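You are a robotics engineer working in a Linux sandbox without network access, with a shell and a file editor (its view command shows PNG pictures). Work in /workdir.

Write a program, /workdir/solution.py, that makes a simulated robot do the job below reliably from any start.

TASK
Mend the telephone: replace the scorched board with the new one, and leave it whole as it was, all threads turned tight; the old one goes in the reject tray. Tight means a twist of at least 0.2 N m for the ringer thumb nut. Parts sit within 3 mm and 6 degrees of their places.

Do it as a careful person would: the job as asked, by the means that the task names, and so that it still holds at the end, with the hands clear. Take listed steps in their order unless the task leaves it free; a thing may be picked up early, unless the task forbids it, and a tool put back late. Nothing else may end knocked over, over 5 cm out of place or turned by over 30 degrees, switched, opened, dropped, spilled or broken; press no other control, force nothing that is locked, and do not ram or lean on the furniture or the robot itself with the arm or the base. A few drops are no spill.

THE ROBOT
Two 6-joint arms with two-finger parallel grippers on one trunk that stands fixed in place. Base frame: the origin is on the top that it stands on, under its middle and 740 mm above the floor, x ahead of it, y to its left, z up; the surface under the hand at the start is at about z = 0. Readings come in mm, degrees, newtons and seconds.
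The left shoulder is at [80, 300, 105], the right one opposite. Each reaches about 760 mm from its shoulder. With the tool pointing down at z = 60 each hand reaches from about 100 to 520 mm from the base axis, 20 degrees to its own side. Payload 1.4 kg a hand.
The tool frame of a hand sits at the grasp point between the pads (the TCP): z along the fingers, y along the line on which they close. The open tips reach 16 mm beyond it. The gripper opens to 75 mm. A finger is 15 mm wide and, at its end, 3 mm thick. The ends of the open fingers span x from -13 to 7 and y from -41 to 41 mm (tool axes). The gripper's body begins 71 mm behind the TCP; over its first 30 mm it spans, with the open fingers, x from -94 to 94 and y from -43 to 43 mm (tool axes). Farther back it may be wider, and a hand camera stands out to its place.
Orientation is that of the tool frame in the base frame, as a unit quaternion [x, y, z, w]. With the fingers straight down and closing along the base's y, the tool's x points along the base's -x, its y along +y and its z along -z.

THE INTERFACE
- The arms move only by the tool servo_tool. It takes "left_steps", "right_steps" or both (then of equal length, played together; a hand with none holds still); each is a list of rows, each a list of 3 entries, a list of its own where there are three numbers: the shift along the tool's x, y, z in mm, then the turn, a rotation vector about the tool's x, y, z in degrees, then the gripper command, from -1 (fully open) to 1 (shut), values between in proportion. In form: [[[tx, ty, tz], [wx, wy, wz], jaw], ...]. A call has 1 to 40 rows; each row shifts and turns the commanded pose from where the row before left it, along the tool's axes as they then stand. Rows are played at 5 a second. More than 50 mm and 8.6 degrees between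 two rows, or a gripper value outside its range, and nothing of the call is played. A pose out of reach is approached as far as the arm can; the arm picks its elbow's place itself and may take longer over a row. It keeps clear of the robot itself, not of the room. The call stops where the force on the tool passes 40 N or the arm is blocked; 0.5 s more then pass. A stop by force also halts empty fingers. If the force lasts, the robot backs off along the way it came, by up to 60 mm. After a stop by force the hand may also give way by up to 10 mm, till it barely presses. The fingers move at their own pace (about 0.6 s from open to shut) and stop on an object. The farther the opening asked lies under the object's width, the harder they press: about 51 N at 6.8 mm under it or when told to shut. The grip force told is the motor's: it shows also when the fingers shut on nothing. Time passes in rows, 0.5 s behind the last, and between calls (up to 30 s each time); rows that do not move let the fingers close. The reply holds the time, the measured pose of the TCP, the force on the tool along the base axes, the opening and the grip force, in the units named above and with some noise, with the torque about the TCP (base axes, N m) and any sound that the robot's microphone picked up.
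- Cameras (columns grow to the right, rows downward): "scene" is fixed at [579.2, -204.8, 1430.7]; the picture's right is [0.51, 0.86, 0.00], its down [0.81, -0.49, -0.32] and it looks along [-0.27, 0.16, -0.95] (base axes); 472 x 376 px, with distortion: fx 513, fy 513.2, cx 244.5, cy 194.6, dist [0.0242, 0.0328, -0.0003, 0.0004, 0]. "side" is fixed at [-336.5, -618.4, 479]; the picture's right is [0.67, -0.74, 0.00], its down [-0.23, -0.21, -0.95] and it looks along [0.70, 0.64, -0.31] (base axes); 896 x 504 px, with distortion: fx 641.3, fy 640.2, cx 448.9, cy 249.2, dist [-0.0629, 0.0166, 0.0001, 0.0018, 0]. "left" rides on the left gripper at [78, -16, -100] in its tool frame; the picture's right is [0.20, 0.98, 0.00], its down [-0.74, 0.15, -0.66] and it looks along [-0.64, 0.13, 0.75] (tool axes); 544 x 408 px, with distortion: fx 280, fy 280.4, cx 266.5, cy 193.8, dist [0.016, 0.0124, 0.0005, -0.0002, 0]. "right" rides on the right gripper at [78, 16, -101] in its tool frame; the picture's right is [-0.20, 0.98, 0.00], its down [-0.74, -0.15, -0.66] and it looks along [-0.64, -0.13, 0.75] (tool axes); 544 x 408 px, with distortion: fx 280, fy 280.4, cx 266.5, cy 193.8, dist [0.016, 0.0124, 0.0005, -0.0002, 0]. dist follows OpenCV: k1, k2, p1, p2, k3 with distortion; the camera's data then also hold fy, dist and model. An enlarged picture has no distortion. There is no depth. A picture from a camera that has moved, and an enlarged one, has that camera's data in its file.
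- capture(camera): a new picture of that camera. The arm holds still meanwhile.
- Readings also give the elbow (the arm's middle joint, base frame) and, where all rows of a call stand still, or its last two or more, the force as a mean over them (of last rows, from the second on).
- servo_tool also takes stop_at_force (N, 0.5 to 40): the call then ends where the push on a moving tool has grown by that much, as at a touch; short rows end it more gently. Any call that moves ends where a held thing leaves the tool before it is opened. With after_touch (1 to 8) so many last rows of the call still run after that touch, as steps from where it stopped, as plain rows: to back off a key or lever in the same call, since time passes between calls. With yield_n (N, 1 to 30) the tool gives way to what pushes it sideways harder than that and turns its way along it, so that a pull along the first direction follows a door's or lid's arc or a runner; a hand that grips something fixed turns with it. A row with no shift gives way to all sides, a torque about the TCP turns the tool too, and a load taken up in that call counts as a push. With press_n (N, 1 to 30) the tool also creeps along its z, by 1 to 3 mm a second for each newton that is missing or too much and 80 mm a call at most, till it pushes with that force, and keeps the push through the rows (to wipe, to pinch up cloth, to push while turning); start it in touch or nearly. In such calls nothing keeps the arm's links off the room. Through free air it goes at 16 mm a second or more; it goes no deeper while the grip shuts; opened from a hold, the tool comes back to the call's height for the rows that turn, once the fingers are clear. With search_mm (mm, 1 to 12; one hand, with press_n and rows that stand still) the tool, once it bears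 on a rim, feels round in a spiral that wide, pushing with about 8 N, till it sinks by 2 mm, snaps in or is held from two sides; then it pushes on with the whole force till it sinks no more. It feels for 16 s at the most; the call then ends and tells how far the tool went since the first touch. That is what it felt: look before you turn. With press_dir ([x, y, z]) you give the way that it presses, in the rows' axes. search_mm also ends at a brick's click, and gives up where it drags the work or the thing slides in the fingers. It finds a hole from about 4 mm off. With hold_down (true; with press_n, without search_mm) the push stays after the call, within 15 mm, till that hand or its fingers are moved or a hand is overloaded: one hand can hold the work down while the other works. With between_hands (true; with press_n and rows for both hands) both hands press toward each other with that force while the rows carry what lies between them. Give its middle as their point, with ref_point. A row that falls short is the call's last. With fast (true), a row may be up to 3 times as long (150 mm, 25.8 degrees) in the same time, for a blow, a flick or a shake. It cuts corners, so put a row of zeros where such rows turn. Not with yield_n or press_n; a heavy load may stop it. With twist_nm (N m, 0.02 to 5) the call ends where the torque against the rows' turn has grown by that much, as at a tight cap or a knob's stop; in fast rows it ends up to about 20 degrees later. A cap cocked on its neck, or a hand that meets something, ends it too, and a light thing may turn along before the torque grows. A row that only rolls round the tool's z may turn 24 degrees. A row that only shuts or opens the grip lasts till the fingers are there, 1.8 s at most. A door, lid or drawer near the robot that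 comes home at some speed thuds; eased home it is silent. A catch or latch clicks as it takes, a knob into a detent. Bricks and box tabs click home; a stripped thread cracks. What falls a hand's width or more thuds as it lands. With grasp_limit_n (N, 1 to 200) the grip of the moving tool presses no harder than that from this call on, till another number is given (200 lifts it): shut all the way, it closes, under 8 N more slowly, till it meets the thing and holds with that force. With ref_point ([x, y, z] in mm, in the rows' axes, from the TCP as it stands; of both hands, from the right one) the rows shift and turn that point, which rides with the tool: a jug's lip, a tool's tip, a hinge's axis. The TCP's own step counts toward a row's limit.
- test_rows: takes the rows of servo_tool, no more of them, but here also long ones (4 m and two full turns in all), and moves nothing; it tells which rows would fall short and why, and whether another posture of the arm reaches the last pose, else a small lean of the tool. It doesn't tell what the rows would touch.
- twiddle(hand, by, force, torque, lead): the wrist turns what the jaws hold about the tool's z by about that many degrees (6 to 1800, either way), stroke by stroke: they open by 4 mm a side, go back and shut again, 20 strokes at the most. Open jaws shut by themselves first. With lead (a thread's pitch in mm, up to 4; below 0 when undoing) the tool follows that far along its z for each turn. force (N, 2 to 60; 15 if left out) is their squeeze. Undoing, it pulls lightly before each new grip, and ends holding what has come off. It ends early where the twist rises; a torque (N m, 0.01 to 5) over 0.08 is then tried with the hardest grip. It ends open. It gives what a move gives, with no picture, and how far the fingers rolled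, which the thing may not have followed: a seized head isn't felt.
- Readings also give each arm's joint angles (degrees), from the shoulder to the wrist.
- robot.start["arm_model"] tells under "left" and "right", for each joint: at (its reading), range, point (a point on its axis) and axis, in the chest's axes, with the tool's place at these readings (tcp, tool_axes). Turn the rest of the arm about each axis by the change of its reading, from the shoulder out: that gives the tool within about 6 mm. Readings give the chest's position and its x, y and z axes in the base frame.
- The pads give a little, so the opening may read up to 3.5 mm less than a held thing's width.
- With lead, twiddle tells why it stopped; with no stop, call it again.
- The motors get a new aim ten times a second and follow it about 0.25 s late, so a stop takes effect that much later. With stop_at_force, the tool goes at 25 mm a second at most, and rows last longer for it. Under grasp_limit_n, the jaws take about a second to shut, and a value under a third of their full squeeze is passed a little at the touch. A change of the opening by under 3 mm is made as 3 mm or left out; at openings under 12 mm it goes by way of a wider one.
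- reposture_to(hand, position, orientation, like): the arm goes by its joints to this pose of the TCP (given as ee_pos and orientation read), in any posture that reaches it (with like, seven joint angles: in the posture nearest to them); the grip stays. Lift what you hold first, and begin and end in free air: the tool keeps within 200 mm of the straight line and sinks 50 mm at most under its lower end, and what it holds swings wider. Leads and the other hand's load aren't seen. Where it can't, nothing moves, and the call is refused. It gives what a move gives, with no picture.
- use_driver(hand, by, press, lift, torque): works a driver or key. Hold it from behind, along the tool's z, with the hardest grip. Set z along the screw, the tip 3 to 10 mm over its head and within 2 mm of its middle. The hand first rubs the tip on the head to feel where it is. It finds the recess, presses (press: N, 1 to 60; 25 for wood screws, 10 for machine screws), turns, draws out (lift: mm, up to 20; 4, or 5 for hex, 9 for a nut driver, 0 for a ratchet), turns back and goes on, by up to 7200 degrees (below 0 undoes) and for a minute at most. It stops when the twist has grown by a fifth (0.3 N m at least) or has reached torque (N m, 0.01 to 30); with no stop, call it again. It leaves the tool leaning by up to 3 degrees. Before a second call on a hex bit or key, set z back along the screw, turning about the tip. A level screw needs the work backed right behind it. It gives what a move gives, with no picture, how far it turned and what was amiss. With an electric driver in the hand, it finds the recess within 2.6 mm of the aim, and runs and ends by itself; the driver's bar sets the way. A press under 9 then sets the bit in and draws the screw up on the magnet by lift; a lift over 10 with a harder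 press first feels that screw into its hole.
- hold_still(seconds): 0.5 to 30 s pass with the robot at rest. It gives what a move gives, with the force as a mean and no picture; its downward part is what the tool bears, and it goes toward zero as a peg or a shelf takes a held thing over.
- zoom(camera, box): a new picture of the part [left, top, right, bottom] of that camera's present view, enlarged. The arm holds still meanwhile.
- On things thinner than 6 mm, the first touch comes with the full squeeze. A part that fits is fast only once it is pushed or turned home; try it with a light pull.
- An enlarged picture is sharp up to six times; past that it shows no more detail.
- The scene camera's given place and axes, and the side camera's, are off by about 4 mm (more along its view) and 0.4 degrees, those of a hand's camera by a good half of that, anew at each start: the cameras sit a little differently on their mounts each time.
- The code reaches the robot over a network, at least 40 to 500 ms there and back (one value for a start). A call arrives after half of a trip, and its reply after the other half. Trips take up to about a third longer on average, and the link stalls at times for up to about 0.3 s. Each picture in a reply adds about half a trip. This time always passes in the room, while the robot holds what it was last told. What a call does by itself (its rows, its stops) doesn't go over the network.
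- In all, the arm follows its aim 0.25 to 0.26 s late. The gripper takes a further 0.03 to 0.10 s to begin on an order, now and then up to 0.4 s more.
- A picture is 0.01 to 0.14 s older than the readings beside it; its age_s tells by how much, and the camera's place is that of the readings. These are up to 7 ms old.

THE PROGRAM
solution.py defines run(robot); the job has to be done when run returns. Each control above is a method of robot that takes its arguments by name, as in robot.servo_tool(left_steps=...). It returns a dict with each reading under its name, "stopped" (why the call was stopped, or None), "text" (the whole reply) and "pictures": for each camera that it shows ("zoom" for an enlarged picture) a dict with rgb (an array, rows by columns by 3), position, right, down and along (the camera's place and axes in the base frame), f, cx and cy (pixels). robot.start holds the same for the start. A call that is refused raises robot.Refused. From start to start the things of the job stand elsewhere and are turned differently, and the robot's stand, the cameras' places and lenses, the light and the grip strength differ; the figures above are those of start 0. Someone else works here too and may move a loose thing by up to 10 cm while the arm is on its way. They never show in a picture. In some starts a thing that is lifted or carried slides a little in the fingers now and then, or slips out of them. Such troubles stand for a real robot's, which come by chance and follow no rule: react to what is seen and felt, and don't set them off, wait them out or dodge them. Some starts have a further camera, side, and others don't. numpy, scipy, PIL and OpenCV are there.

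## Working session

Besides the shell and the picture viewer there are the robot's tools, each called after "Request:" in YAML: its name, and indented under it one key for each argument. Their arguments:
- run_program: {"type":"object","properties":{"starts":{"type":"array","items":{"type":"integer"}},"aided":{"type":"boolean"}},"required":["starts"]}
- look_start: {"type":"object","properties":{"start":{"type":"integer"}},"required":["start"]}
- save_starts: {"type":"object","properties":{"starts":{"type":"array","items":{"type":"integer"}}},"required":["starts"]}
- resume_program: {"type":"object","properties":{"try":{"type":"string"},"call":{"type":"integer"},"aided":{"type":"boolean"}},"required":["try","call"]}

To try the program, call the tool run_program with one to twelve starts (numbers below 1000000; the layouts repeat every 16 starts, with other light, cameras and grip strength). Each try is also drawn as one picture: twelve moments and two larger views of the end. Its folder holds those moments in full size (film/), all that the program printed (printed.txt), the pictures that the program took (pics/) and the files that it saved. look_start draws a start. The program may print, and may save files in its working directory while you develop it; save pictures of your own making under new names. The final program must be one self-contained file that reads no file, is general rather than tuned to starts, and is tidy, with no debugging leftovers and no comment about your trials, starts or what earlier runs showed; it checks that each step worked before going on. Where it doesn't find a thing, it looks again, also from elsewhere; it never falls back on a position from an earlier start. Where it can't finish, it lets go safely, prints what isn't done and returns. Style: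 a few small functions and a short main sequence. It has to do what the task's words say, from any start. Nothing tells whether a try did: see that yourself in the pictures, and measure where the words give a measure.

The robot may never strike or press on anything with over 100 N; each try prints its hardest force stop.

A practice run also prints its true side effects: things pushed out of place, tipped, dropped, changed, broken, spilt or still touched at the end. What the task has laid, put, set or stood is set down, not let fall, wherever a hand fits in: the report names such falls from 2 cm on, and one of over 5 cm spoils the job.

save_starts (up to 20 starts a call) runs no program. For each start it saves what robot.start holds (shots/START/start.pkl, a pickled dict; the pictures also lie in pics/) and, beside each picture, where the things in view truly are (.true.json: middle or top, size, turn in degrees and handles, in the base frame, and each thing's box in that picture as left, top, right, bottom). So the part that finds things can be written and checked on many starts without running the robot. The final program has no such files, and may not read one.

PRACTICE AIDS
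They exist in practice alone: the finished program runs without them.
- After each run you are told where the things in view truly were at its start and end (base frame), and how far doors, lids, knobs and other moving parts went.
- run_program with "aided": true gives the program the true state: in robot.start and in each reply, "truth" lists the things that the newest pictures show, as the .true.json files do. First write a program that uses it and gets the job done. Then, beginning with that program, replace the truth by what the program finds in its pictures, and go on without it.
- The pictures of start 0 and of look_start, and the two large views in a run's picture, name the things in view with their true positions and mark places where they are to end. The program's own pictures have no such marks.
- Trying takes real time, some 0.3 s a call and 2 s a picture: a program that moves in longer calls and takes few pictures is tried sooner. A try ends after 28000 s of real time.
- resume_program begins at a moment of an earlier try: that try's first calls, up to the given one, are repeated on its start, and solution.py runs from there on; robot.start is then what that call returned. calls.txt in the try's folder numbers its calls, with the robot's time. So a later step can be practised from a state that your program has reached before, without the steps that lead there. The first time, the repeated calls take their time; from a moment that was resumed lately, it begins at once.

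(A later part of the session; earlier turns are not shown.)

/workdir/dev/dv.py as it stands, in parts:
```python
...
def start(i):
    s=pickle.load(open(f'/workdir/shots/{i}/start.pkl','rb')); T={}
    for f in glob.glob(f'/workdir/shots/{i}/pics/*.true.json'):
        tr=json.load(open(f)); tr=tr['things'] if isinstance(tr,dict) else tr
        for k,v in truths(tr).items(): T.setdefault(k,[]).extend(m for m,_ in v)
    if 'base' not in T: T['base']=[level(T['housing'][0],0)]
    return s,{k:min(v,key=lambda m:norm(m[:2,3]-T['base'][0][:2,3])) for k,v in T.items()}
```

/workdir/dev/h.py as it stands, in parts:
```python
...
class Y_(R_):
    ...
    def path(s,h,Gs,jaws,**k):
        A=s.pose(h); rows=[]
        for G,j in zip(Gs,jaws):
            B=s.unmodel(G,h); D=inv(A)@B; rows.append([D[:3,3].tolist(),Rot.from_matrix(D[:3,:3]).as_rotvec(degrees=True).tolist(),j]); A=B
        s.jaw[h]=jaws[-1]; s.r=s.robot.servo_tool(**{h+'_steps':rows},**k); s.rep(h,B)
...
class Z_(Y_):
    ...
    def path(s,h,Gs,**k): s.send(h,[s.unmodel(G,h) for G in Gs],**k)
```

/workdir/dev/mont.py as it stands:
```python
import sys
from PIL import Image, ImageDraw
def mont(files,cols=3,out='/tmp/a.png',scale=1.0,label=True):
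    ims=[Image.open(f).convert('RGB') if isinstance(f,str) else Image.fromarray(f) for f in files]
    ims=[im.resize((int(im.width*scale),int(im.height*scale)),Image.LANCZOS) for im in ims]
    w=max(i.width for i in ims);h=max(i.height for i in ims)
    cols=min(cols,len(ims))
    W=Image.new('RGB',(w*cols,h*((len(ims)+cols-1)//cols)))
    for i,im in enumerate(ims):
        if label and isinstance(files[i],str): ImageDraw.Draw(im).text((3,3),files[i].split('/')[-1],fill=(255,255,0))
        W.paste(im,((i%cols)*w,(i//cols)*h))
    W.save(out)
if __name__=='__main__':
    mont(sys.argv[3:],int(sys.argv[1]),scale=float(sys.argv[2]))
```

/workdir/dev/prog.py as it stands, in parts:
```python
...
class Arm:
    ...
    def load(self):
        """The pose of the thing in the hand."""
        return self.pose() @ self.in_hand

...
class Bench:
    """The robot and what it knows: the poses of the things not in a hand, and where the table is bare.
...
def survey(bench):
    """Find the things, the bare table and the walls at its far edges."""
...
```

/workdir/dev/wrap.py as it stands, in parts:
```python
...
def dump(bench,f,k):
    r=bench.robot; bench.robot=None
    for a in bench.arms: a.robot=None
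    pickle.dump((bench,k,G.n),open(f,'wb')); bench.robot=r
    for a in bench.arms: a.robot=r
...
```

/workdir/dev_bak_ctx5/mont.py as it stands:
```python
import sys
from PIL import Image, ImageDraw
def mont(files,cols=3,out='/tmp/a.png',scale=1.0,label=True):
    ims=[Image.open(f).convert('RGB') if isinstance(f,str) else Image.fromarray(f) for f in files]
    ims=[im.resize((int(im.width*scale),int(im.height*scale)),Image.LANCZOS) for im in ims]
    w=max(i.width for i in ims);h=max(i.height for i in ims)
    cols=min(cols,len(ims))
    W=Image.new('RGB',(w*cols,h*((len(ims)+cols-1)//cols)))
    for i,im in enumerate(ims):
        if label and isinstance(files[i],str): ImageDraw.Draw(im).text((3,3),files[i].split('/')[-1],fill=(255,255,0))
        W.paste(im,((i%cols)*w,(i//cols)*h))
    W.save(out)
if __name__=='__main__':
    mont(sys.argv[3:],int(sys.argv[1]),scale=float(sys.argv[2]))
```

```bash
cd /workdir; sed -n 960,1273p solution.py
```

```text
PAD = np.array([-3, 0, 10])
BOARD_GRIPS = [((0, 7.8, 13), heading, 27.7 if heading % 180 else 21.5, 44) for heading in (0, 90, 180, 270)]
NUT_HEAD, NUT_WIDTH, NUT_WIDE = (0, 0, 30), 23.5, 44
NUT_GRIPS = [(NUT_HEAD, heading, NUT_WIDTH, NUT_WIDE) for heading in range(0, 360, 60)]
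# Where the pads touch, the hand's heading, the thing's width there, and how wide the jaws open for it.
GRIPS = {"handset": [((0, 0, 34), heading, 34.4, 52) for heading in (0, 180)],
         "housing": [((0, 52, 72), heading, 21.3, 32) for heading in (0, 180)],
         "keypad": [((0, 0, 17), heading, 55.2, 72) for heading in (90, 270)],
         "ringer": [((x, 0, 11), heading, 41, 54) for x in (-22.4, 22.4) for heading in (0, 180)],
         "scorched board": BOARD_GRIPS, "new board": BOARD_GRIPS, "left nut": NUT_GRIPS, "right nut": NUT_GRIPS}
# Further pinches for a thing that has toppled or lies far off: the pads' frame, whose y they close along, the width and the opening.
PINCHES = {"handset": [(frame((x, 0, 9), 90), 56, 70) for x in (-79, 79)],
           "ringer": [(frame((x, 0, 11.5)) @ spin(0, 90), 23, 36) for x in (-22.4, 22.4)]
           + [(frame((x, 0, 13), turn), 41, 48) for x in (-22.4, 22.4) for turn in (-54, -45, 45, 54)]
           + [(frame((x, 0, -0.5)), 44, 51) for x in (-48, 0, 48)],
           "keypad": [(frame((0, y, 16), 90), 55.2, 72) for y in (-22, 24)], "housing": [(frame((x, 52, 75)), 21.3, 32) for x in (-13, 13)],
           **dict.fromkeys(NUTS, [(frame((-3, 0, 17.5)) @ spin(0, 90), 35, 55), (frame((0, 0, 14)), 13.4, 34)])}
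TAKEN_OFF = ("handset", "housing", "keypad", *NUTS, "ringer", "scorched board")
BULKY_FIRST = ("scorched board", "new board", "housing", "handset", "keypad", "ringer", *NUTS)
LEAST_LIFT, NEAR, STEEP, STEEPEST, ODD = {"handset": 47, "housing": 58, "keypad": 42}, 18, 30, 48, 99
Grip, Move = namedtuple("Grip", "arm hand width wide tilt"), namedtuple("Move", "cost grip goal")
Sweep = namedtuple("Sweep", "cost low high arm tilt")


def hand_at(point, heading, tilt):
    return tool(point, heading, tilt) @ frame(-PAD)


def grips(bench, name, steepest):
    """The usual ways to hold a thing, with the hand's pose in the thing's frame."""
    tilts = range(-18 if name == "keypad" else 0, 1 + (steepest if "board" in name else STEEP), 6)
    for arm, tilt, (point, heading, width, wide) in product(bench.arms, tilts, GRIPS[name]):
        between_cradles = frame((7 - 0.33 * tilt if name == "housing" else 0, 0, 0))
        yield Grip(arm, hand_at(point, heading, tilt) @ between_cradles, width, wide, tilt)


def odd_grips(bench, name, M):
    """Ways to pinch a thing at this pose from any side, where the fingers fit round it."""
    pinches = [(frame(point, heading), width, wide) for point, heading, width, wide in GRIPS[name] if heading < 180] + PINCHES.get(name, [])
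    for arm, (pads, width, wide), heading, tilt in product(bench.arms, pinches, (0, 180), range(0, 360, 9)):
        grip = Grip(arm, pads @ hand_at((0, 0, 0), heading, tilt), width, wide, ODD)
        if off_table(grip, M) and SHAPES[name].distance(put(drawn_back(grip, np.arange(0, 25, 6)), finger_points(wide))).min() > 2:
            yield grip


def drawn_back(grip, distance):
    """The hand's pose on its way into a grip: from above as the thing stands or, for an odd grip, along the fingers."""
    return grip.hand @ frame(np.multiply.outer(distance, (0, 0, -1.6) if grip.tilt == ODD else grip.hand[2, :3]))


def off_table(grip, M):
    """Whether the open hand keeps clear of the table in its grip on a thing at this pose; in letting go, the tips may touch first."""
    arm, hand = grip.arm, M @ grip.hand
    balls, tips = arm.hand_balls(grip.wide)[:-FINGER_BALLS], put(hand, finger_points(grip.wide))[:, 2].min()
    letting_go = arm.held and np.allclose(grip.hand @ arm.in_hand, np.eye(4))
    return hand[2, 2] < -0.2 and (put(hand, balls[:, :3])[:, 2] - balls[:, 3]).min() > 4 and tips > (-6 if letting_go else 1)


def squeeze_room(bench, name, grip):
    """The least gap between the arm and the things close round this one, on the way into a grip and while the jaws shut."""
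    arm, M = grip.arm, bench.poses[name]
    way_in = np.array([*M @ drawn_back(grip, np.arange(0, 25, 8)), raised(M, 40) @ grip.hand, raised(M, 58) @ grip.hand])
    fingers = np.vstack([*put(way_in, finger_points(grip.wide)), put(way_in[0], finger_points(grip.width))])
    balls = np.vstack([np.pad(fingers, ((0, 0), (0, 1))), arm.balls(arm.posture(way_in[0]))[:-FINGER_BALLS] + (0, 0, 0, 3)])
    return min((shape.distance(put(inv(N), balls[:, :3])) - balls[:, 3]).min() if gap(balls, N, shape.low, shape.high) < 9 else 9
               for shape, N in bench.shapes([name]))


def hover(arm, name, M, hand):
    """The hand's pose over its grip on a thing, or a stack of them: well up or, where reach is short, just clear and leaning outward."""
    best, point = raised(M, np.maximum(73 - M[..., 2, 3], 58)) @ hand, (M @ hand)[..., :3, 3]
    outward = frame(point, np.degrees(np.arctan2(point[..., 1] - arm.foot[1, 3], point[..., 0] - arm.foot[0, 3])))
    for lean in (0, 2, 4, 6, 8):
        short = leeway(arm.posture(best)) < 6
        if short.any():
            leaning = outward @ spin(1, -lean) @ inv(outward) @ M
            lift = M[..., 2, 3] + LEAST_LIFT.get(name, 32) - put(leaning, SHAPES[name].hull)[..., 2].min(-1)
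            best = np.where(short[..., None, None], raised(leaning, lift) @ hand, best)
    return best


def effort(bench, name, grip, poses, among=(), snug=False):
    """How awkward it is to have a thing at each of these poses, all in one attitude, and to lift it; inf where it can't be done.

    Snug is for a thing that has come to lie in a tight place: it rises straight out of it, and the arm does without its margins.
    """
    arm, cost, but = grip.arm, np.full(len(poses), np.inf), (name, "pad", *among)
    if not len(poses) or not off_table(grip, poses[0]):
        return cost
    low, near = arm.posture(poses @ grip.hand), arm.posture(poses @ drawn_back(grip, NEAR))
    clear, high = arm.posture(raised(poses, LEAST_LIFT.get(name, 32)) @ grip.hand), arm.posture(hover(arm, name, poses, grip.hand))
    can, load = leeway(np.array([low, near, high])).min(0) > 3, None if snug else (name, inv(grip.hand))
    if can.any():
        room = np.minimum(bench.room(arm, low[can], None, but, -99), bench.room(arm, high[can], load, but, -99))
        spare, reach = leeway(np.array([low[can], clear[can]])).min(0), norm(poses[can, :2, 3] - arm.foot[:2, 3], axis=1)
        lean = 180 - lean_of(poses[0] @ grip.hand)
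        cost[can] = np.clip(14 - spare, 0, 20) / 4 + np.maximum(30 - room, 0) / 10 + reach / 400 + (lean / 25) ** 2
        tight = np.maximum(6 - room, 0) / 2 if snug else (np.maximum(18 - room, 0) / 4) ** 2
        cost[can] += np.where(room > (-12 if snug else 6), tight, np.inf)
    return cost


def choose_sweep(bench, name, arm, tilt):
    """The best run of headings, in the telephone's frame, for turning a nut with this arm and tilt."""
    headings, sweeps = np.arange(0, 720, 10), [Sweep(np.inf, 0, 0, arm, tilt)]
    hands = bench.seat(name) @ spin(2, headings) @ hand_at(NUT_HEAD, 0, tilt)
    q = arm.posture(hands)
    spare = np.minimum(leeway(q), leeway(arm.posture(raised(hands, NEAR))))
    can = spare > 5
    if can.any():
        can[can] = bench.room(arm, q[can], None, (*bench.seated, name, "pad"), -99) > 8
    for run in (slice(first, first + count) for first, count in product(range(36), (19, 16, 13, 10, 7))):
        if can[run].all():
            sway, roll = abs(np.diff(q[run, :3], axis=0)).mean(), abs(q[run, 5].mean())
            sweeps.append(Sweep(80 / len(q[run]) + 2 * sway + max(14 - spare[run].min(), 0) / 4 + roll / 100, *headings[run][[0, -1]], arm, tilt))
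    return min(sweeps)


def with_turning(bench, name, ways):
    """Of these grips with their efforts, the possible ones; that of a nut comes to include the turning."""
    ways = [way for way in ways if way[0] < np.inf]
    if name in NUTS:
        turning = {way: choose_sweep(bench, name, *way).cost for way in {(grip.arm, grip.tilt) for _, grip in ways}}
        ways = [(cost + turning[grip.arm, grip.tilt], grip) for cost, grip in ways]
    return [way for way in ways if way[0] < np.inf]


def usable(bench, name, steepest):
    """The grips in which a thing can be had now, each with its effort: easy ones if there are any, else all that can be squeezed in."""
    holder = bench.holder(name)
    if holder:
        return [(0, holder.grip._replace(hand=inv(holder.in_hand)))]
    M, usual, any_way = bench.poses[name], list(grips(bench, name, steepest)), steepest > STEEP
    easy = [] if name in bench.askew else [(effort(bench, name, grip, M[None], bench.pile(name))[0], grip) for grip in usual]
    easy = with_turning(bench, name, easy)
    if easy or name in bench.seated:
        return easy
    snug = [(effort(bench, name, grip, M[None], bench.poses, True)[0], grip) for grip in [*usual, *(odd_grips(bench, name, M) if any_way else ())]]
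    snug = [(cost + (grip.tilt == ODD), grip, squeeze_room(bench, name, grip)) for cost, grip in snug if cost < np.inf]
    snug = [(cost + max(6 - room, 0), grip) for cost, grip, room in snug if room > 0.5]
    return snug if any_way else with_turning(bench, name, snug)


def alike(name, M):
    """The poses in which a thing looks the same as at this one."""
    return M @ spin(2, np.arange(0, 360, 30 if name in NUTS and lean_of(M) < 1 else 360))


def goals_of(bench, name):
    """The poses in which a thing may end, and the things among which it then lies."""
    if name == "scorched board":
        return np.array([bench.poses["tray"] @ frame((0, 0, 4), yaw) for yaw in (0, 180, -12, 12, 168, 192)]), ["tray"]
    return alike(name, bench.seat(name)), bench.seated


def choose_grip(bench, name, goals, among=(), steepest=STEEP):
    """The easiest way to bring a thing to one of the goals in one grip."""
    best = Move(np.inf, None, None)
    for now, grip in usable(bench, name, steepest):
        if now < best.cost:
            cost = now + effort(bench, name, grip, goals, among)
            if cost.min() < best.cost:
                best = Move(cost.min(), grip, goals[cost.argmin()])
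    return best


def under(layer, name, poses):
    """The values of a map of the table under a thing, with a row for each of these poses."""
    return sample(layer, (put(poses, SHAPES[name].lattice(20)) - GRID[0, 0])[..., 1::-1] / CELL)


def free_room(bench, name, poses):
    """How far a thing at each of these poses is from the nearest cell that isn't free; its rim may come over the table's front edge."""
    beyond = bench.front - GRID[..., 0]
    free = (bench.headroom > SHAPES[name].high[2]) | (beyond > 0) & (beyond < 0.28 * SHAPES[name].high[:2].min())
    for other, M in bench.poses.items():
        if other != name and other != "leaflet":
            free &= ~cells(other, M, 0)
    return under(cv2.distanceTransform(free.astype(np.uint8), cv2.DIST_L2, 5) * CELL - CELL / 2, name, poses).min(1)


def ways_to_stand(name):
    """The attitudes in which a thing can be let go on the table so that it ends upright: level, or leaning too little to topple."""
    shape = SHAPES[name]
    limits = [0, 0] if name in NUTS else np.degrees(np.arctan2(shape.high[1::-1], shape.middle[2])) - 12
    leans = [spin(axis, side * angle) for axis in (0, 1) for angle in np.arange(12, limits[axis], 12) for side in (1, -1)]
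    return [np.eye(4)] + [grounded(name, M) for M in leans]


def crampedness(bench, name, spots):
    """The mean effort of taking a thing up a hand's breadth from each of these spots, which is high near walls and the limits of reach."""
    round_about = (frame(hops(88, 7)[1:])[:, None] @ spots).reshape(-1, 4, 4)
    efforts = [effort(bench, name, grip, round_about, bench.poses, True) for grip in grips(bench, name, STEEP)]
    return np.min(efforts, 0, initial=24).reshape(6, len(spots)).mean(0)


def rate_spots(bench, name, spots, attitude, bringers):
    """Of these spots on the table, the best few for letting a thing go in this attitude, as moves.

    From there it has to be possible to bring the thing to its goal or, if it is left lying, to stand it up.
    """
    room = np.concatenate([free_room(bench, name, some @ attitude) for some in np.array_split(spots, 10)])
    roomy = np.argsort(-np.minimum(room, 9), kind="stable")[:min(700, (room > 2).sum())]
    spots, room = spots[roomy], room[roomy]
    if not len(spots):
        return []
    cost = np.maximum(25 + 0.4 * SHAPES[name].high[2] - room, 0) / 12 + (np.maximum(26 - room, 0) / 8) ** 2
    cost += norm(spots[:, :3, 3] - bench.poses["base"][:3, 3], axis=1) / 300 + np.maximum(bench.front + 150 - spots[:, 0, 3], 0) / 40
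    cost += 30 * under(bench.shunned, name, spots).mean(1)
    if lean_of(attitude) < 45:
        takers = [(effort(bench, name, grip, *goals_of(bench, name)).min(), grip) for grip in grips(bench, name, STEEP)]
        rest, takers = np.eye(4), with_turning(bench, name, takers)
    else:
        rest, takers = attitude, [(0, grip) for grip in odd_grips(bench, name, attitude) if any(off_table(grip, M) for M in ways_to_stand(name))]
    there, back = (np.reshape([first + effort(bench, name, grip, poses) for first, grip in ways if first < np.inf], (-1, len(spots)))
                   for ways, poses in ((bringers, spots @ attitude), (takers, spots @ rest)))
    cost += there.min(0, initial=np.inf) + back.min(0, initial=25 if rest is attitude else np.inf)
    few = np.argsort(cost)[:min(60, np.isfinite(cost).sum())]
    cost[few] += crampedness(bench, name, spots[few])
    return [Move(cost[k], bringers[there[:, k].argmin()][1], spots[k] @ attitude) for k in few]


def spot_for(bench, name, attitude, bringers, whim):
    """The easiest way to let a thing go in this attitude: sought all over the table, then round the best spots found."""
    reach = np.min([norm(GRID - grip.arm.foot[:3, 3], axis=2) for _, grip in bringers], 0)
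    near, moves = bench.chance.choice(GRID[(bench.headroom > 0) & (reach < 620)], 30000), []
    spots = frame(near + bench.chance.uniform(-5, 5, (30000, 3)) * (1, 1, 0), bench.chance.uniform(0, 360, 30000))
    for _ in range(2):
        moves += rate_spots(bench, name, spots, attitude, bringers)
        if not moves:
            return Move(np.inf, None, None)
        moves = sorted(moves, key=lambda move: move.cost + whim * bench.chance.random())[:12]
        spots = np.array([move.goal @ inv(attitude) for move in moves] * 100)
        spots = spots @ frame(bench.chance.normal(0, (16, 16, 0), (len(spots), 3)), bench.chance.normal(0, 8, len(spots)))
    return moves[0]


def choose_spot(bench, name, whim):
    """The easiest way to put a thing down: upright or, after a fall, as nearly so as the hand can, with the least way left to tip."""
    bringers, best, middle = usable(bench, name, STEEPEST), Move(np.inf, None, None), SHAPES[name].middle
    ways = [((put(M, middle) - middle)[2] / 2, M) for M in ways_to_stand(name)] + [(lean_of(M) / 4, M) for M in rests(name)[1:]]
    for drawback, attitude in sorted(ways, key=lambda way: way[0]) if any(grip.tilt == ODD for _, grip in bringers) else ways[:1]:
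        able = [(cost + drawback, grip) for cost, grip in bringers if off_table(grip, attitude)]
        if able and min(cost for cost, _ in able) + 4 < best.cost:
            best = min(best, spot_for(bench, name, attitude, able, whim), key=lambda move: move.cost)
    return best


def headroom_left(bench, name, move):
    """How tall a thing may be in each cell if this move is to stay possible."""
    headroom, arm = np.where(cells(name, move.goal, 0), 0, bench.headroom), move.grip.arm
    for M in (bench.poses.get(name, move.goal), move.goal):
        for *centre, radius in arm.balls(arm.posture(M @ move.grip.hand))[ARM_BALLS:]:
            under = norm(GRID[..., :2] - centre[:2], axis=2) < radius
            headroom[under] = np.minimum(headroom[under], centre[2] - radius - 10)
    return headroom


def needs_regrip(bench, name):
    """Whether a thing has to be put down on the way to its goal; a nut can be started only from a true grip."""
    holder = bench.holder(name)
    if holder and (holder.grip.tilt > STEEP or name in NUTS and has_moved(inv(holder.in_hand), holder.grip.hand, 4.5, 6)):
        return True
    return name in NUTS and name in bench.askew or choose_grip(bench, name, *goals_of(bench, name)).cost > (12 if "board" in name else 99)


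def draft(bench, names, whim):
    """A place on the table for each of these things that needs one, or None. A board needs one if no single grip will do."""
    then, places = copy(bench), {}
    for name in sorted(names, key=BULKY_FIRST.index):
        gone = set(names[:names.index(name)])
        then.poses = {**{n: M for n, M in bench.poses.items() if n not in gone}, **{n: M for n, M in places.items() if n in gone}}
        then.seated = bench.seated - gone
        if "board" not in name or bench.holder(name) or needs_regrip(then, name):
            move = choose_spot(then, name, whim)
            if not move.grip:
                return None
            if name != "new board":
                then.headroom = headroom_left(then, name, move)
            places[name], then.poses[name], then.seated = move.goal, move.goal, then.seated - {name}
        if "board" in name and not bench.holder(name):
            then.headroom = headroom_left(then, name, choose_grip(then, name, *goals_of(then, name)))
    return places


def plan_places(bench, first):
    """Share out the table among this thing and those that have yet to be taken off the telephone."""
    names = [first] + [name for name in TAKEN_OFF if name != first and {name, "scorched board"} <= bench.seated]
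    for whim in (0, 2, 4, 6, 8, 10):
        places = draft(bench, names, whim)
        if places is not None:
            bench.places = places
            return
    raise Trouble("there is no room on the table")


def shun(bench, name, M):
    """Have the table shared out anew, without this place if that can be helped."""
    bench.places, bench.shunned = {}, bench.shunned + cells(name, M, 0)


def way_aside(bench, name):
    """The move that takes a thing to its place on the table, or to a roomier one close by; failing that, the places are shared out anew."""
    for anew in (name in bench.askew, True):
        if anew:
            plan_places(bench, name)
        if name in bench.places:
            nearby = frame(hops(4, 37)) @ bench.places[name]
            room = np.minimum(free_room(bench, name, nearby), 16)
            move = choose_grip(bench, name, alike(name, nearby[room.argmax()]), steepest=STEEPEST)
            if move.grip and room.max() > (2 if anew else 6):
                return move
    raise Trouble(f"there is no place for the {name}")
```

```bash
cd /workdir; wc -l runs/060_start106/calls.txt; grep -n "twist\|torque" runs/060_start106/calls.txt | cut -c1-200 | tail -70; ls runs/060_start106 runs/060_start111; cat dev/tp.sh
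```

```text
1101 runs/060_start106/calls.txt
runs/060_start106:
calls.txt
film
film.png
pics
printed.txt
solution.py

runs/060_start111:
calls.txt
film
film.png
pics
printed.txt
solution.py
export OMP_NUM_THREADS=1 OPENBLAS_NUM_THREADS=1
(python3 tp.py 0 1 2 3 4 5 6 7 > /tmp/o1 2>&1 & python3 tp.py 8 9 10 11 12 13 14 15 > /tmp/o2 2>&1; wait); cat /tmp/o1 /tmp/o2; python3 mont.py 2 0.7 /tmp/p0.png /tmp/p8.png
```

```bash
cd /workdir; cat dev/tp.py; sed -n 793,958p solution.py; ls runs/060_start111/pics | head -80 | tr '\n' ' '; head -5 runs/060_start106/calls.txt | cut -c1-300; tail -150 runs/060_start106/calls.txt | cut -c1-110 | head -60
```

```text
import sys,os; sys.path.insert(0,'/workdir/dev')
from dv import *
from ts import Fake
def follow(a,path,*x,**k): a.q=a.goal=np.array(path[-1],float)
prog.Arm.follow=follow
def bench_of(i):
    f=f'/workdir/dev/bench{i}.pkl'
    if os.path.exists(f): return pickle.load(open(f,'rb'))
    r=Fake(i); b=Bench(r); prog.HOME,keep=FOLDED,prog.HOME; r.d['scene']=[r.d['scene'][k] for k in (0,2,1)]
    survey(b); prog.HOME=keep; b.robot=None
    for a in b.arms: a.home=a.q=a.goal=HOME+(a.home[0],0,0,0,0,0); a.robot=None
    pickle.dump(b,open(f,'wb')); return b
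def pic(b):
    im=((b.headroom>0)[...,None]*np.array([90,110,140])).astype(np.uint8).repeat(3,0).repeat(3,1)
    px=lambda P:((P[:,1::-1]-GRID[0,0,1::-1])*.3+1).astype(np.int32)
    for n,M in b.poses.items():
        S=SHAPES[n]; c=(S.low+S.high)/2; cv2.polylines(im,[px(put(M,rect(*(S.high-S.low)[:2],0,*c[:2])))],True,(255,255,255) if n in b.seated else (255,255,0))
    return np.ascontiguousarray(im[::-1,::-1][40:330])
def dry(i,seed=0):
    b=bench_of(i); b.chance=np.random.default_rng(seed); t=time.time(); txt=[]; im=None
    def do(name,c,g,goal):
        extra=f' r{free_room(b,name,goal[None])[0]:.0f} k{crampedness(b,name,goal[None])[0]:.0f}' if abs(goal[2,3])<.1 else ''
        if g is None: raise Trouble('no grip for '+name)
        a=g.arm; a.jaws=g.wide; travel(b,a,a.posture(hover(a,name,b.poses[name],g.hand))); e=a.q[2]
        del b.poses[name]; b.seated.discard(name); a.held,a.in_hand,a.grip,a.jaws=name,inv(g.hand),g,g.width
        travel(b,a,a.posture(hover(a,name,goal,g.hand))); a.held=None; b.poses[name]=goal; txt.append(f'{name[:2]} {a.side[0]}{g.tilt}:{c:.0f}'+extra+(f'e{min(e,a.q[2]):.0f}' if min(e,a.q[2])<36 else ''))
    try:
        for step,name in STEPS:
            if step is bring_near:
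                plan_places(b,name)
                if name in b.places: txt.append('RELAY'); do(name,*way_aside(b,name))
            elif step is put_aside: do(name,*way_aside(b,name))
            else:
                if needs_regrip(b,name): txt.append('RELAY'); do(name,*way_aside(b,name))
                if step is reject: im=pic(b)
                do(name,*choose_grip(b,name,*goals_of(b,name)))
                if step is not reject: b.seated.add(name)
    except Trouble as e: txt.append(f'!!!! {name} {e}')
    print(i,round(time.time()-t),' '.join(txt),flush=True); return pic(b) if im is None else im
if __name__=='__main__':
  mont([dry(int(i),int(os.environ.get('SEED',0))) for i in sys.argv[1:]],2,out=f'/tmp/p{sys.argv[1]}.png')

    def __init__(self, robot):
        self.robot, self.sounds = robot, []
        self.arms = [Arm(robot, side, self.sounds) for side in ("left", "right")]
        self.poses, self.seated, self.strays, self.askew = {}, set(WHOLE_PHONE), set(), set()
        self.headroom, self.front, self.walls = None, None, None
        self.places, self.shunned = {}, np.zeros(GRID.shape[:2])
        self.chance = np.random.default_rng(0)

    def root(self, name):
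        return "base" if name in self.seated else name

    def footing(self, name):
        """The level frame on the table under the pile that a thing lies in; for a thing that is askew, its own frame."""
        return self.poses[name] if name in self.askew else level(self.poses[self.root(name)], 0)

    def pile(self, name):
        """The things that lie in one pile with this one, as poses on its footing."""
        return {n: inv(self.footing(name)) @ M for n, M in self.poses.items() if self.root(n) == self.root(name)}

    def shift(self, name, footing):
        footing = footing if name in self.askew else level(footing, 0)
        self.poses.update({n: footing @ offset for n, offset in self.pile(name).items()})

    def holder(self, name):
        return next((arm for arm in self.arms if arm.held == name), None)

    def seat(self, name):
        return self.poses["base"] @ frame(SEATS[name])

    def is_latched(self):
        """Whether the housing's catches hold: they pop as they let go and snap as they take."""
        return self.sounds[-1:] != ["pop"]

    def over_table(self, points):
        return (points[..., 0] > self.front) & (points[..., :2] < self.walls).all(-1)

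    def shapes(self, but=()):
        return [(SHAPES[name], M) for name, M in self.poses.items() if name not in but]

    def overview(self):
        """A new picture of the scene camera, with the robot and what it holds masked out."""
        view = View(self.robot.capture(camera="scene")["pictures"]["scene"])
        view.cover(lathe([(55, 0), (55, 60)]), 5)
        for arm in self.arms:
            view.cover(put(arm.foot, lathe([(50, 0), (55, 200)])), 5)
            view.cover(put(arm.foot, box(80, 200, 0, 3)), 5)
            for *centre, radius in arm.balls(arm.q):
                view.cover(centre + lathe([(1, 0)], sides=4), radius + 14)
            if arm.held:
                view.cover(put(arm.load(), SHAPES[arm.held].points), 15)
        return view

    def obstacles(self, arm, but):
        """Boxes (pose, low corner, high corner) that this arm has to keep clear of, the other arm being at home."""
        other = self.arms[arm is self.arms[0]]
        along = other.foot @ spin(2, other.home[0])
        balls = other.balls(other.home)
        P, r = put(inv(along), balls[:, :3]), balls[:, 3:]
        return [(M, SHAPES[name].low, SHAPES[name].high) for name, M in self.poses.items() if name not in (*but, "leaflet")] + [
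            (self.poses["leaflet"] @ SHEET, (-222, -15, 0), (222, 120, 310)), (np.eye(4), (-250, -55, 0), (55, 55, 800)),
            (np.eye(4), (-250, -150, 0), (15, 150, 160)),
            (frame((self.walls[0], 0, 0)), (0, -2000, 0), (500, 2000, 2000)), (frame((0, self.walls[1], 0)), (-2000, 0, 0), (2000, 500, 2000)),
            (along, (P - r).min(0), (P + r).max(0)), (other.foot, (-55, -55, 0), (55, 55, 300))]

    def room(self, arm, q, load=None, but=(), floor=LOW_THINGS):
        """The least gap between the arm, with its load (name, pose in hand), and all else, for each of a stack of postures."""
        balls = arm.balls(q)
        if load:
            shape = SHAPES[load[0]]
            points = put(arm.pose(q) @ load[1], shape.hull)
            balls = np.concatenate([balls, np.pad(points, ((0, 0), (0, 0), (0, 1)))], 1)
        own = gap(balls[:, ARM_BALLS:], arm.foot, (-56, -56, 0), (56, 56, 220))
        return np.min([gap(balls, *thing) for thing in self.obstacles(arm, but)] + [own, (balls[..., 2] - balls[..., 3]).min(1) - floor], axis=0)


def gap(balls, M, low, high):
    P = put(inv(M), balls[..., :3])
    beyond = np.maximum(low - P, P - high)
    return (norm(np.maximum(beyond, 0), axis=-1) + np.minimum(beyond.max(-1), 0) - balls[..., 3]).min(-1)


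def cells(name, M, margin):
    """The cells of the grid under and round a thing."""
    P = put(inv(M), GRID)[..., :2]
    return ((P > SHAPES[name].low[:2] - margin) & (P < SHAPES[name].high[:2] + margin)).all(2)


def bare_cells(view):
    """The cells of the grid that a scene picture shows to be bare table."""
    uv = view.pixels(GRID)
    shown, tones = view.shows(uv), sample(cv2.GaussianBlur(tone(view.rgb), (0, 0), 0.6), uv)
    near = tones[shown & (abs(GRID[..., :2] - (200, 0)) < (200, 500)).all(2)]
    usual = np.median(near[near[:, 2] < np.median(near[:, 2])], axis=0)
    bare = shown & (norm((tones - usual) * (0.25, 1, 1), axis=2) < 0.12)
    return cv2.morphologyEx(bare.astype(np.uint8), cv2.MORPH_OPEN, np.ones((3, 3))) > 0


def search(view, shape, centres, radius, others):
    """Look for a thing round each of these poses, from coarse to fine. Gives the best score and pose."""
    step = min(20, 0.3 * (shape.high - shape.low)[:2].min())
    found = sorted((scan(view, shape, M, radius, ALL_ROUND, step, others, 300) for M in centres), key=lambda match: -match[0])
    found = [scan(view, shape, M, 2 * step, ALL_ROUND, step / 2, others, 500) for _, M in found[:3]]
    return scan(view, shape, max(found, key=lambda match: match[0])[1], step, np.arange(-9, 10, 3), step / 5, others, 800)


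def look_round_arms(bench):
    """One scene picture, pieced together from several with the arms in different postures."""
    view = bench.overview()
    for arm in bench.arms:
        arm.home = HOME + (arm.q[0], 0, 0, 0, 0, 0)
        arm.follow([arm.q - (0, 12, 0, 0, 0, 0), arm.home])
    for swing in (35, 0):
        for arm in bench.arms:
            folded = FOLDED + (arm.home[0], 0, 0, 0, 0, 0)
            arm.follow([folded, folded - (swing * arm.sign, 0, 0, 0, 0, 0) if swing else arm.home])
        later = bench.overview()
        view.rgb, view.clear = np.where(later.clear[..., None], later.rgb, view.rgb), view.clear | later.clear
    return view


def open_table(bench, whole, unexplained, bare):
    """The bare cells, with the hidden ones among them that aren't near anything unknown."""
    def near(mask, distance):
        return cv2.distanceTransform((~mask).astype(np.uint8), cv2.DIST_L2, 5) * CELL < distance

    uv, by_leaflet = whole.pixels(GRID), put(inv(bench.poses["leaflet"]), GRID)
    on_table = ((GRID >= GRID[bare].min(0)) & (GRID <= GRID[bare].max(0))).all(2) & (sample(whole.lit, uv, cv2.INTER_NEAREST) > 0)
    strange = cv2.morphologyEx((unexplained.shows(uv) & ~bare).astype(np.uint8), cv2.MORPH_OPEN, np.ones((3, 3))) > 0
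    taken = [norm(GRID, axis=2) < 60, (abs(by_leaflet[..., 0]) < 215) & (by_leaflet[..., 1] > -96)]
    taken += [(abs(GRID - arm.foot[:3, 3])[..., :2] < (45, 105)).all(2) for arm in bench.arms]
    return (bare | (on_table & near(bare, 150) & ~near(strange, 60))) & ~np.any(taken, axis=0)


def find_leaflet(bench, whole, view):
    """The leaflet stands behind the telephone, often half hidden: take the place where both its colour and its edges fit best."""
    shape, others, middle = SHAPES["leaflet"], bench.shapes(), (bench.walls[0] - 160, bench.poses["base"][1, 3], 0)
    guesses = [scan(view, shape, frame((0, y, 0)) @ frame(middle, -90), 150, [turn], 12, others, 300)
               for y, turn in product((-200, 0, 200), range(-20, 21, 5))]
    matches = [fit(whole, shape, M, spread((40, 40, 0.1), (0.01, 0.01, 5)), others, reaches=(16, 10, 6, 3))
               for _, M in sorted(guesses, key=lambda guess: -guess[0])[:14]]
    return level(max(matches, key=lambda match: match[2] * scan(view, shape, match[0], 0, [0], 2, others)[0])[0], 0)


def survey(bench):
    """Find the things, the bare table and the walls at its far edges."""
    reach = np.vstack([arm.balls(arm.q) for arm in bench.arms])
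    whole = look_round_arms(bench)
    bare, view = bare_cells(whole), copy(whole)
    low, high = GRID[bare].min(0), GRID[bare].max(0)
    bench.front, bench.walls = low[0], np.maximum(high[:2], (reach[:, :2] + reach[:, 3:]).max(0) + 25)
    view.clear = view.clear & view.region(rect(*(high - low)[:2], 0, *(high + low)[:2] / 2), 0)
    tiles = [frame((x, y, 0)) for x in (130, 400) for y in np.arange(-540, 1000, 270)]
    for pile in ({"tray": np.eye(4)}, {"pad": np.eye(4), "new board": frame((0, 0, 8))}, WHOLE_PHONE):
        shape = joined(pile)
        M = search(view, shape, tiles, 200, bench.shapes())[1]
        M = level(fit(whole, shape, M, spread((15, 15, 0.1), (0.01, 0.01, 6)), bench.shapes(), reaches=(10, 6, 3))[0], 0)
        bench.poses.update({name: M @ offset for name, offset in pile.items()})
        view.cover(put(M, shape.points), 15)
    board = fit(whole, SHAPES["new board"], bench.poses["new board"], spread((5, 5, 0.1), (0.01, 0.01, 4)), reaches=(4, 3))[0]
    bench.poses.update({"new board": level(board, 8), "leaflet": find_leaflet(bench, whole, view)})
    view.cover(put(bench.poses["leaflet"], SHAPES["leaflet"].points), 15)
    bench.headroom = np.where(open_table(bench, whole, view, bare), 999, 0)


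# ---------------------------------------------------------------- choosing grips, places and ways
000_left.json 000_left.png 000_right.json 000_right.png 000_scene.json 000_scene.png 000_side.json 000_side.png 001_scene.json 001_scene.png 008_scene.json 008_scene.png 012_scene.json 012_scene.png 013_left.json 013_left.png 016_left.json 016_left.png 019_left.json 019_left.png 022_left.json 022_left.png 024_left.json 024_left.png 027_left.json 027_left.png 029_left.json 029_left.png 032_left.json 032_left.png 037_left.json 037_left.png 041_left.json 041_left.png 044_left.json 044_left.png 052_left.json 052_left.png 1 0.1 s capture
2 3.2 s servo_tool
3 6.2 s servo_tool
4 9.5 s servo_tool
5 12.9 s servo_tool
952 1841.0 s capture
953 1844.0 s servo_tool
954 1844.1 s capture
955 1847.1 s servo_tool
956 1847.2 s capture
957 1850.8 s servo_tool
958 1851.9 s servo_tool
959 1853.1 s servo_tool
960 1854.2 s servo_tool
961 1855.4 s servo_tool
962 1856.5 s servo_tool
963 1856.6 s capture
964 1859.5 s servo_tool
965 1859.7 s capture
966 1862.1 s servo_tool
967 1863.3 s servo_tool
968 1864.4 s servo_tool
969 1865.7 s servo_tool
970 1866.7 s servo_tool
971 1866.8 s capture
972 1869.5 s servo_tool
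973 1870.7 s servo_tool
974 1873.5 s servo_tool
975 1877.1 s servo_tool
976 1877.3 s capture
977 1880.2 s servo_tool
978 1880.3 s capture
979 1883.1 s servo_tool
980 1883.2 s capture
981 1886.6 s servo_tool
982 1888.2 s servo_tool
983 1889.4 s servo_tool
984 1890.4 s servo_tool
985 1891.6 s servo_tool
986 1892.7 s servo_tool
987 1892.8 s capture
988 1895.8 s servo_tool
989 1895.9 s capture
990 1898.7 s servo_tool
991 1899.9 s servo_tool
992 1901.1 s servo_tool
993 1902.3 s servo_tool
994 1903.3 s servo_tool
995 1903.4 s capture
996 1906.0 s servo_tool
997 1907.2 s servo_tool
998 1910.1 s servo_tool
999 1913.7 s servo_tool
1000 1913.9 s capture
1001 1916.9 s servo_tool
1002 1917.1 s capture
1003 1920.2 s servo_tool
1004 1920.4 s capture
1005 1924.0 s servo_tool
1006 1925.5 s servo_tool
1007 1926.8 s servo_tool
1008 1927.9 s servo_tool
1009 1929.1 s servo_tool
1010 1930.5 s servo_tool
1011 1930.6 s capture
```

View /workdir/runs/060_start106/film.png

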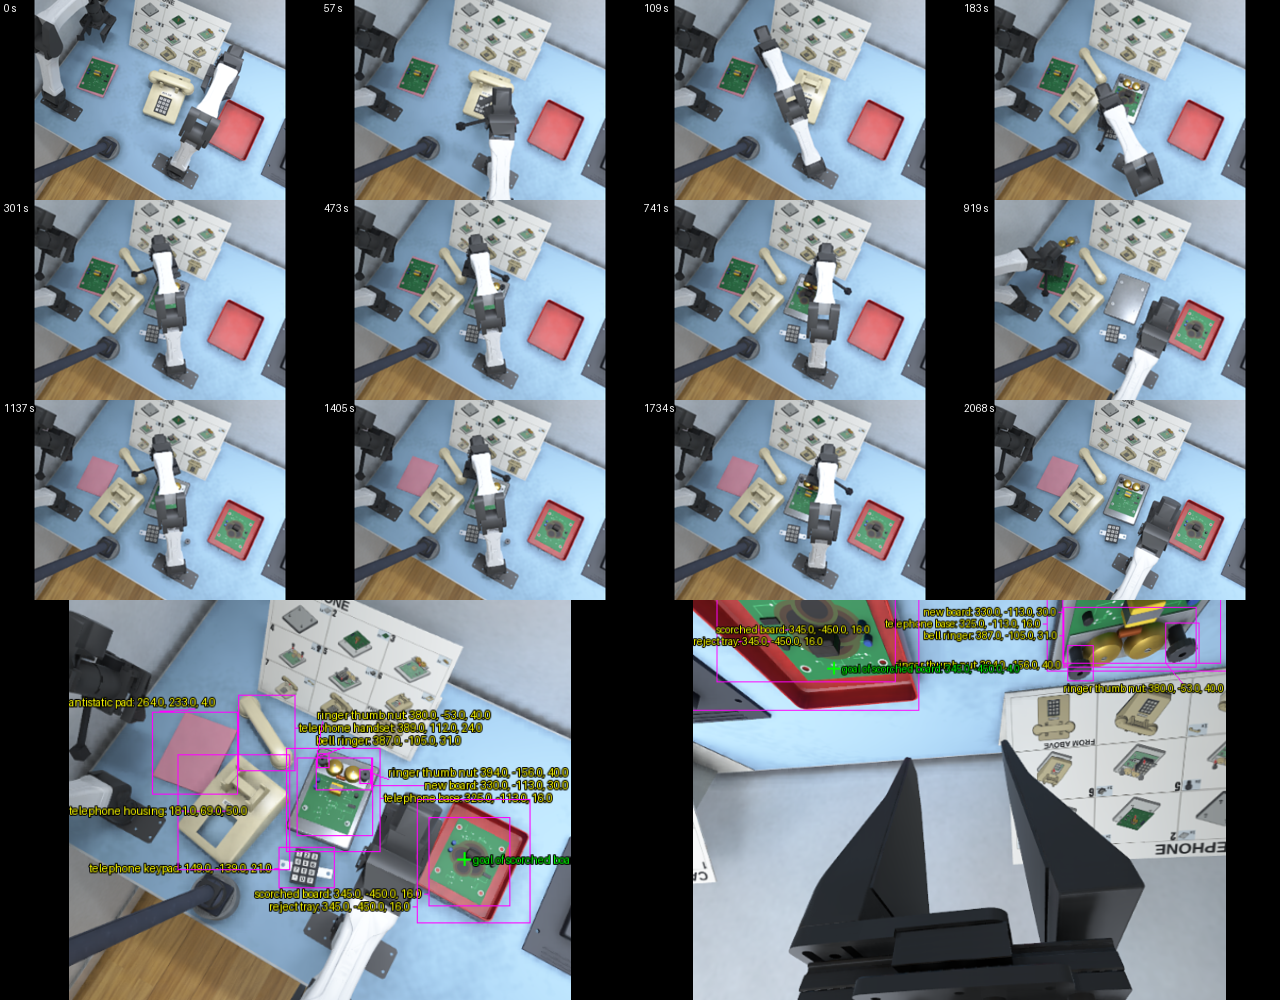

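```bash
cd /workdir; ls -la --time-style=full-iso runs/060_start1*/film.png | awk '{print $7,$9}'; cat dev/dv.py; sed -n 1,40p dev/ts.py; sed -n 1364,1396p solution.py; sed -n 1555,1562p solution.py
```

```text
00:00:00.000000000 runs/060_start102/film.png
00:00:00.000000000 runs/060_start103/film.png
00:00:00.000000000 runs/060_start104/film.png
00:00:00.000000000 runs/060_start105/film.png
00:00:00.000000000 runs/060_start106/film.png
00:00:00.000000000 runs/060_start107/film.png
00:00:00.000000000 runs/060_start108/film.png
00:00:00.000000000 runs/060_start109/film.png
00:00:00.000000000 runs/060_start110/film.png
00:00:00.000000000 runs/060_start111/film.png
"""dev helpers for prog"""
import sys,pickle,json,time,glob; sys.path.insert(0,'/workdir/dev')
import prog; from prog import *
from mont import mont
np.set_printoptions(precision=2, suppress=True, linewidth=170)
def draw(view,items,scale=2,mask=True):
    im=view.rgb.copy()
    if mask: im[view.clear==0]=im[view.clear==0]*0.6+np.array([0,50,50])
    im=cv2.resize(im,None,fx=scale,fy=scale,interpolation=cv2.INTER_CUBIC)
    for k,(shape,M) in enumerate(items):
        P,D=outline(view,shape,M,[(s,N) for s,N in items if N is not M])
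        if len(P):
          for u,v in (view.pixels(put(M,P))+.5)*scale-.5: cv2.circle(im,(int(round(u*16)),int(round(v*16))),9,[(255,0,255),(255,255,0),(0,255,255)][k%3],-1,cv2.LINE_AA,4)
    return im
NAMES={'telephone base':'base','telephone housing':'housing','telephone handset':'handset','telephone keypad':'keypad','bell ringer':'ringer','scorched board':'scorched board','new board':'new board','antistatic pad':'pad','reject tray':'tray','leaflet':'leaflet','ringer thumb nut':'nut'}
def truths(tr):
    out={}
    for t in tr:
        if 'centre' in t and t['name'] in NAMES:
            out.setdefault(NAMES[t['name']],[]).append((frame([*t['centre'][:2],t['foot_top_z'][0]],t['yaw']),t['tilt']))
    return out
def start(i):
    s=pickle.load(open(f'/workdir/shots/{i}/start.pkl','rb')); T={}
    for f in glob.glob(f'/workdir/shots/{i}/pics/*.true.json'):
        tr=json.load(open(f)); tr=tr['things'] if isinstance(tr,dict) else tr
        for k,v in truths(tr).items(): T.setdefault(k,[]).extend(m for m,_ in v)
    if 'base' not in T: T['base']=[level(T['housing'][0],0)]
    return s,{k:min(v,key=lambda m:norm(m[:2,3]-T['base'][0][:2,3])) for k,v in T.items()}
import sys; sys.path.insert(0,'/workdir/dev')
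from dv import *
class Fake:
    def __init__(s,i): s.start,s.T=start(i); s.d=pickle.load(open(glob.glob(f'/workdir/runs/01[78]_start{i}/survey.pkl')[0],'rb')); s.k=-1
    def capture(s,camera): s.k+=1; return {'pictures':{'scene':s.d['scene'][s.k][0]}}
def bench_of(i):
    r=Fake(i); b=Bench(r)
    for a in b.arms:
        def follow(path,*x,a=a,**k): a.q=a.goal=np.array(path[-1],float)
        a.follow=follow
    keep=prog.map_bench
    def mb(bench,view,reach): b.view=view; keep(bench,view,reach)
    prog.map_bench=mb; survey(b); prog.map_bench=keep
    for a in b.arms: del a.follow
    return b,r.T
if __name__=='__main__':
  ims=[];maps=[]
  for i in range(16):
    t=time.time(); b,T=bench_of(i)
    print('\n',i,round(time.time()-t,1),*[(n,change(T[n],b.poses[n])[[0,1,5]].round().tolist()) for n in ('base','new board','tray','leaflet') if n in T],b.walls,T['tray'][:2,3]+(385,870))
    ims.append(draw(b.view,b.shapes(),1)); maps.append((b.table[::-1,::-1,None]*np.array([255,255,255])).astype(np.uint8).repeat(2,0).repeat(2,1))
    b.robot=None
    for a in b.arms: a.robot=None
    pickle.dump((b,T),open(f'/workdir/dev/bench{i}.pkl','wb'))
  mont(ims,4); mont(maps,4,out='/tmp/b.png')
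def look(bench, arm, name, view=None, just_seen=False):
    """Find a thing at rest, by the whole pile that it lies in, and learn the arm's errors from it. Gives the thing's pose."""
    view, root, pile = view or arm.view(), bench.root(name), bench.pile(name)
    shape, others = joined(pile), around(bench, arm, pile)
    doubt = (5, 5, 5, 3, 3, 3) if root in bench.askew else (10, 10, 0, 0, 0, 4)
    if not arm.mark or arm.mark[0] != root:
        arm.watch(root, bench.footing(name), doubt)
    expected, cov, J = arm.expect()
    if root in bench.askew:
        rough = max((fit(view, shape, expected, cov, others, reaches=(reach, 6, 3)) for reach in (4, 10, 16)), key=lambda match: match[2])[0]
    else:
        rough = expected if just_seen else recognise(view, shape, expected, cov, others)
    if rough is None:
        raise Lost(root)
    if root in NUTS and root not in bench.askew:
        rough = rough @ spin(2, yaw_of(expected) - yaw_of(rough))
    off = change(expected, rough)
    if off @ np.linalg.solve(cov + spread(1, 0.3), off) > 30:
        if root in bench.askew or root == "new board" and arm.trained and has_moved(expected, rough, 25, 15):
            raise Lost(root)
        arm.watch(root, level(rough, 0), doubt)
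        expected, cov, J = arm.expect()
    found, found_cov, edges = fit(view, shape, expected, cov, others, rough, (4, 3))
    if edges < 0.2 and just_seen:
        return bench.poses[name]
    if edges < 0.2:
        raise Lost(root)
    M = arm.learn(expected, cov, J, found, found_cov)
    view.pose = arm.pose() @ arm.mount
    bench.shift(name, M)
    return M @ pile[name]


def as_before(name, M, last):
    """Of the poses in which a stray looks the same, the one to go on with: a nut's x points down, the handset's ends stay on their sides."""
    if name in NUTS:
        return M @ spin(2, np.degrees(np.arctan2(-M[2, 1], -M[2, 0])))
    return M @ spin(2, 180 * (name == "handset" and M[:3, 0] @ last[:3, 0] < 0))


def guess_from_above(bench, name, pile, centre, radius):
```

```bash
cd /workdir/dev; export OMP_NUM_THREADS=1 OPENBLAS_NUM_THREADS=1; cat ../runs/060_start111/pics/001_scene.json | head -c 900; echo; cat > rp.py <<'E'
import sys,os; sys.path.insert(0,'/workdir/dev')
from tp import *
from PIL import Image
def picture(f):
    j=json.load(open(f+'.json')); j['rgb']=np.array(Image.open(f+'.png').convert('RGB')); return j
class Replay:
    def __init__(s,run,i):
        s.start=pickle.load(open(f'/workdir/shots/{i}/start.pkl','rb')); s.fs=sorted(glob.glob(f'/workdir/runs/{run}_start{i}/pics/*_scene.png'))[1:]; s.k=-1
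    def capture(s,camera): s.k+=1; return {'pictures':{'scene':picture(s.fs[s.k][:-4])}}
def make(run,i):
    b=Bench(Replay(run,i)); survey(b); b.robot=None
    for a in b.arms: a.robot=None
    pickle.dump(b,open(f'/workdir/dev/bench{i}.pkl','wb')); return b
E
ls ../shots
```

```text
{"position": [540.4, -45.8, 1060.3], "right": [0.668, 0.7442, 0.0], "down": [0.7052, -0.633, -0.3192], "along": [-0.2376, 0.2132, -0.9477], "f": 370.6, "cx": 244.5, "cy": 194.6, "fy": 370.8, "dist": [0.0242, 0.0328, -0.0003, 0.0004, 0], "model": "radial", "age_s": 0.026}
0
1
10
11
12
13
14
15
2
3
4
5
6
7
8
9
```

Request:
save_starts:
  starts: [111,106]

```text
shots/111: start.pkl, pics/000_scene.true.json, pics/000_right.true.json, pics/000_left.true.json, pics/000_side.true.json
shots/106: start.pkl, pics/000_scene.true.json, pics/000_right.true.json, pics/000_left.true.json, pics/000_side.true.json
```

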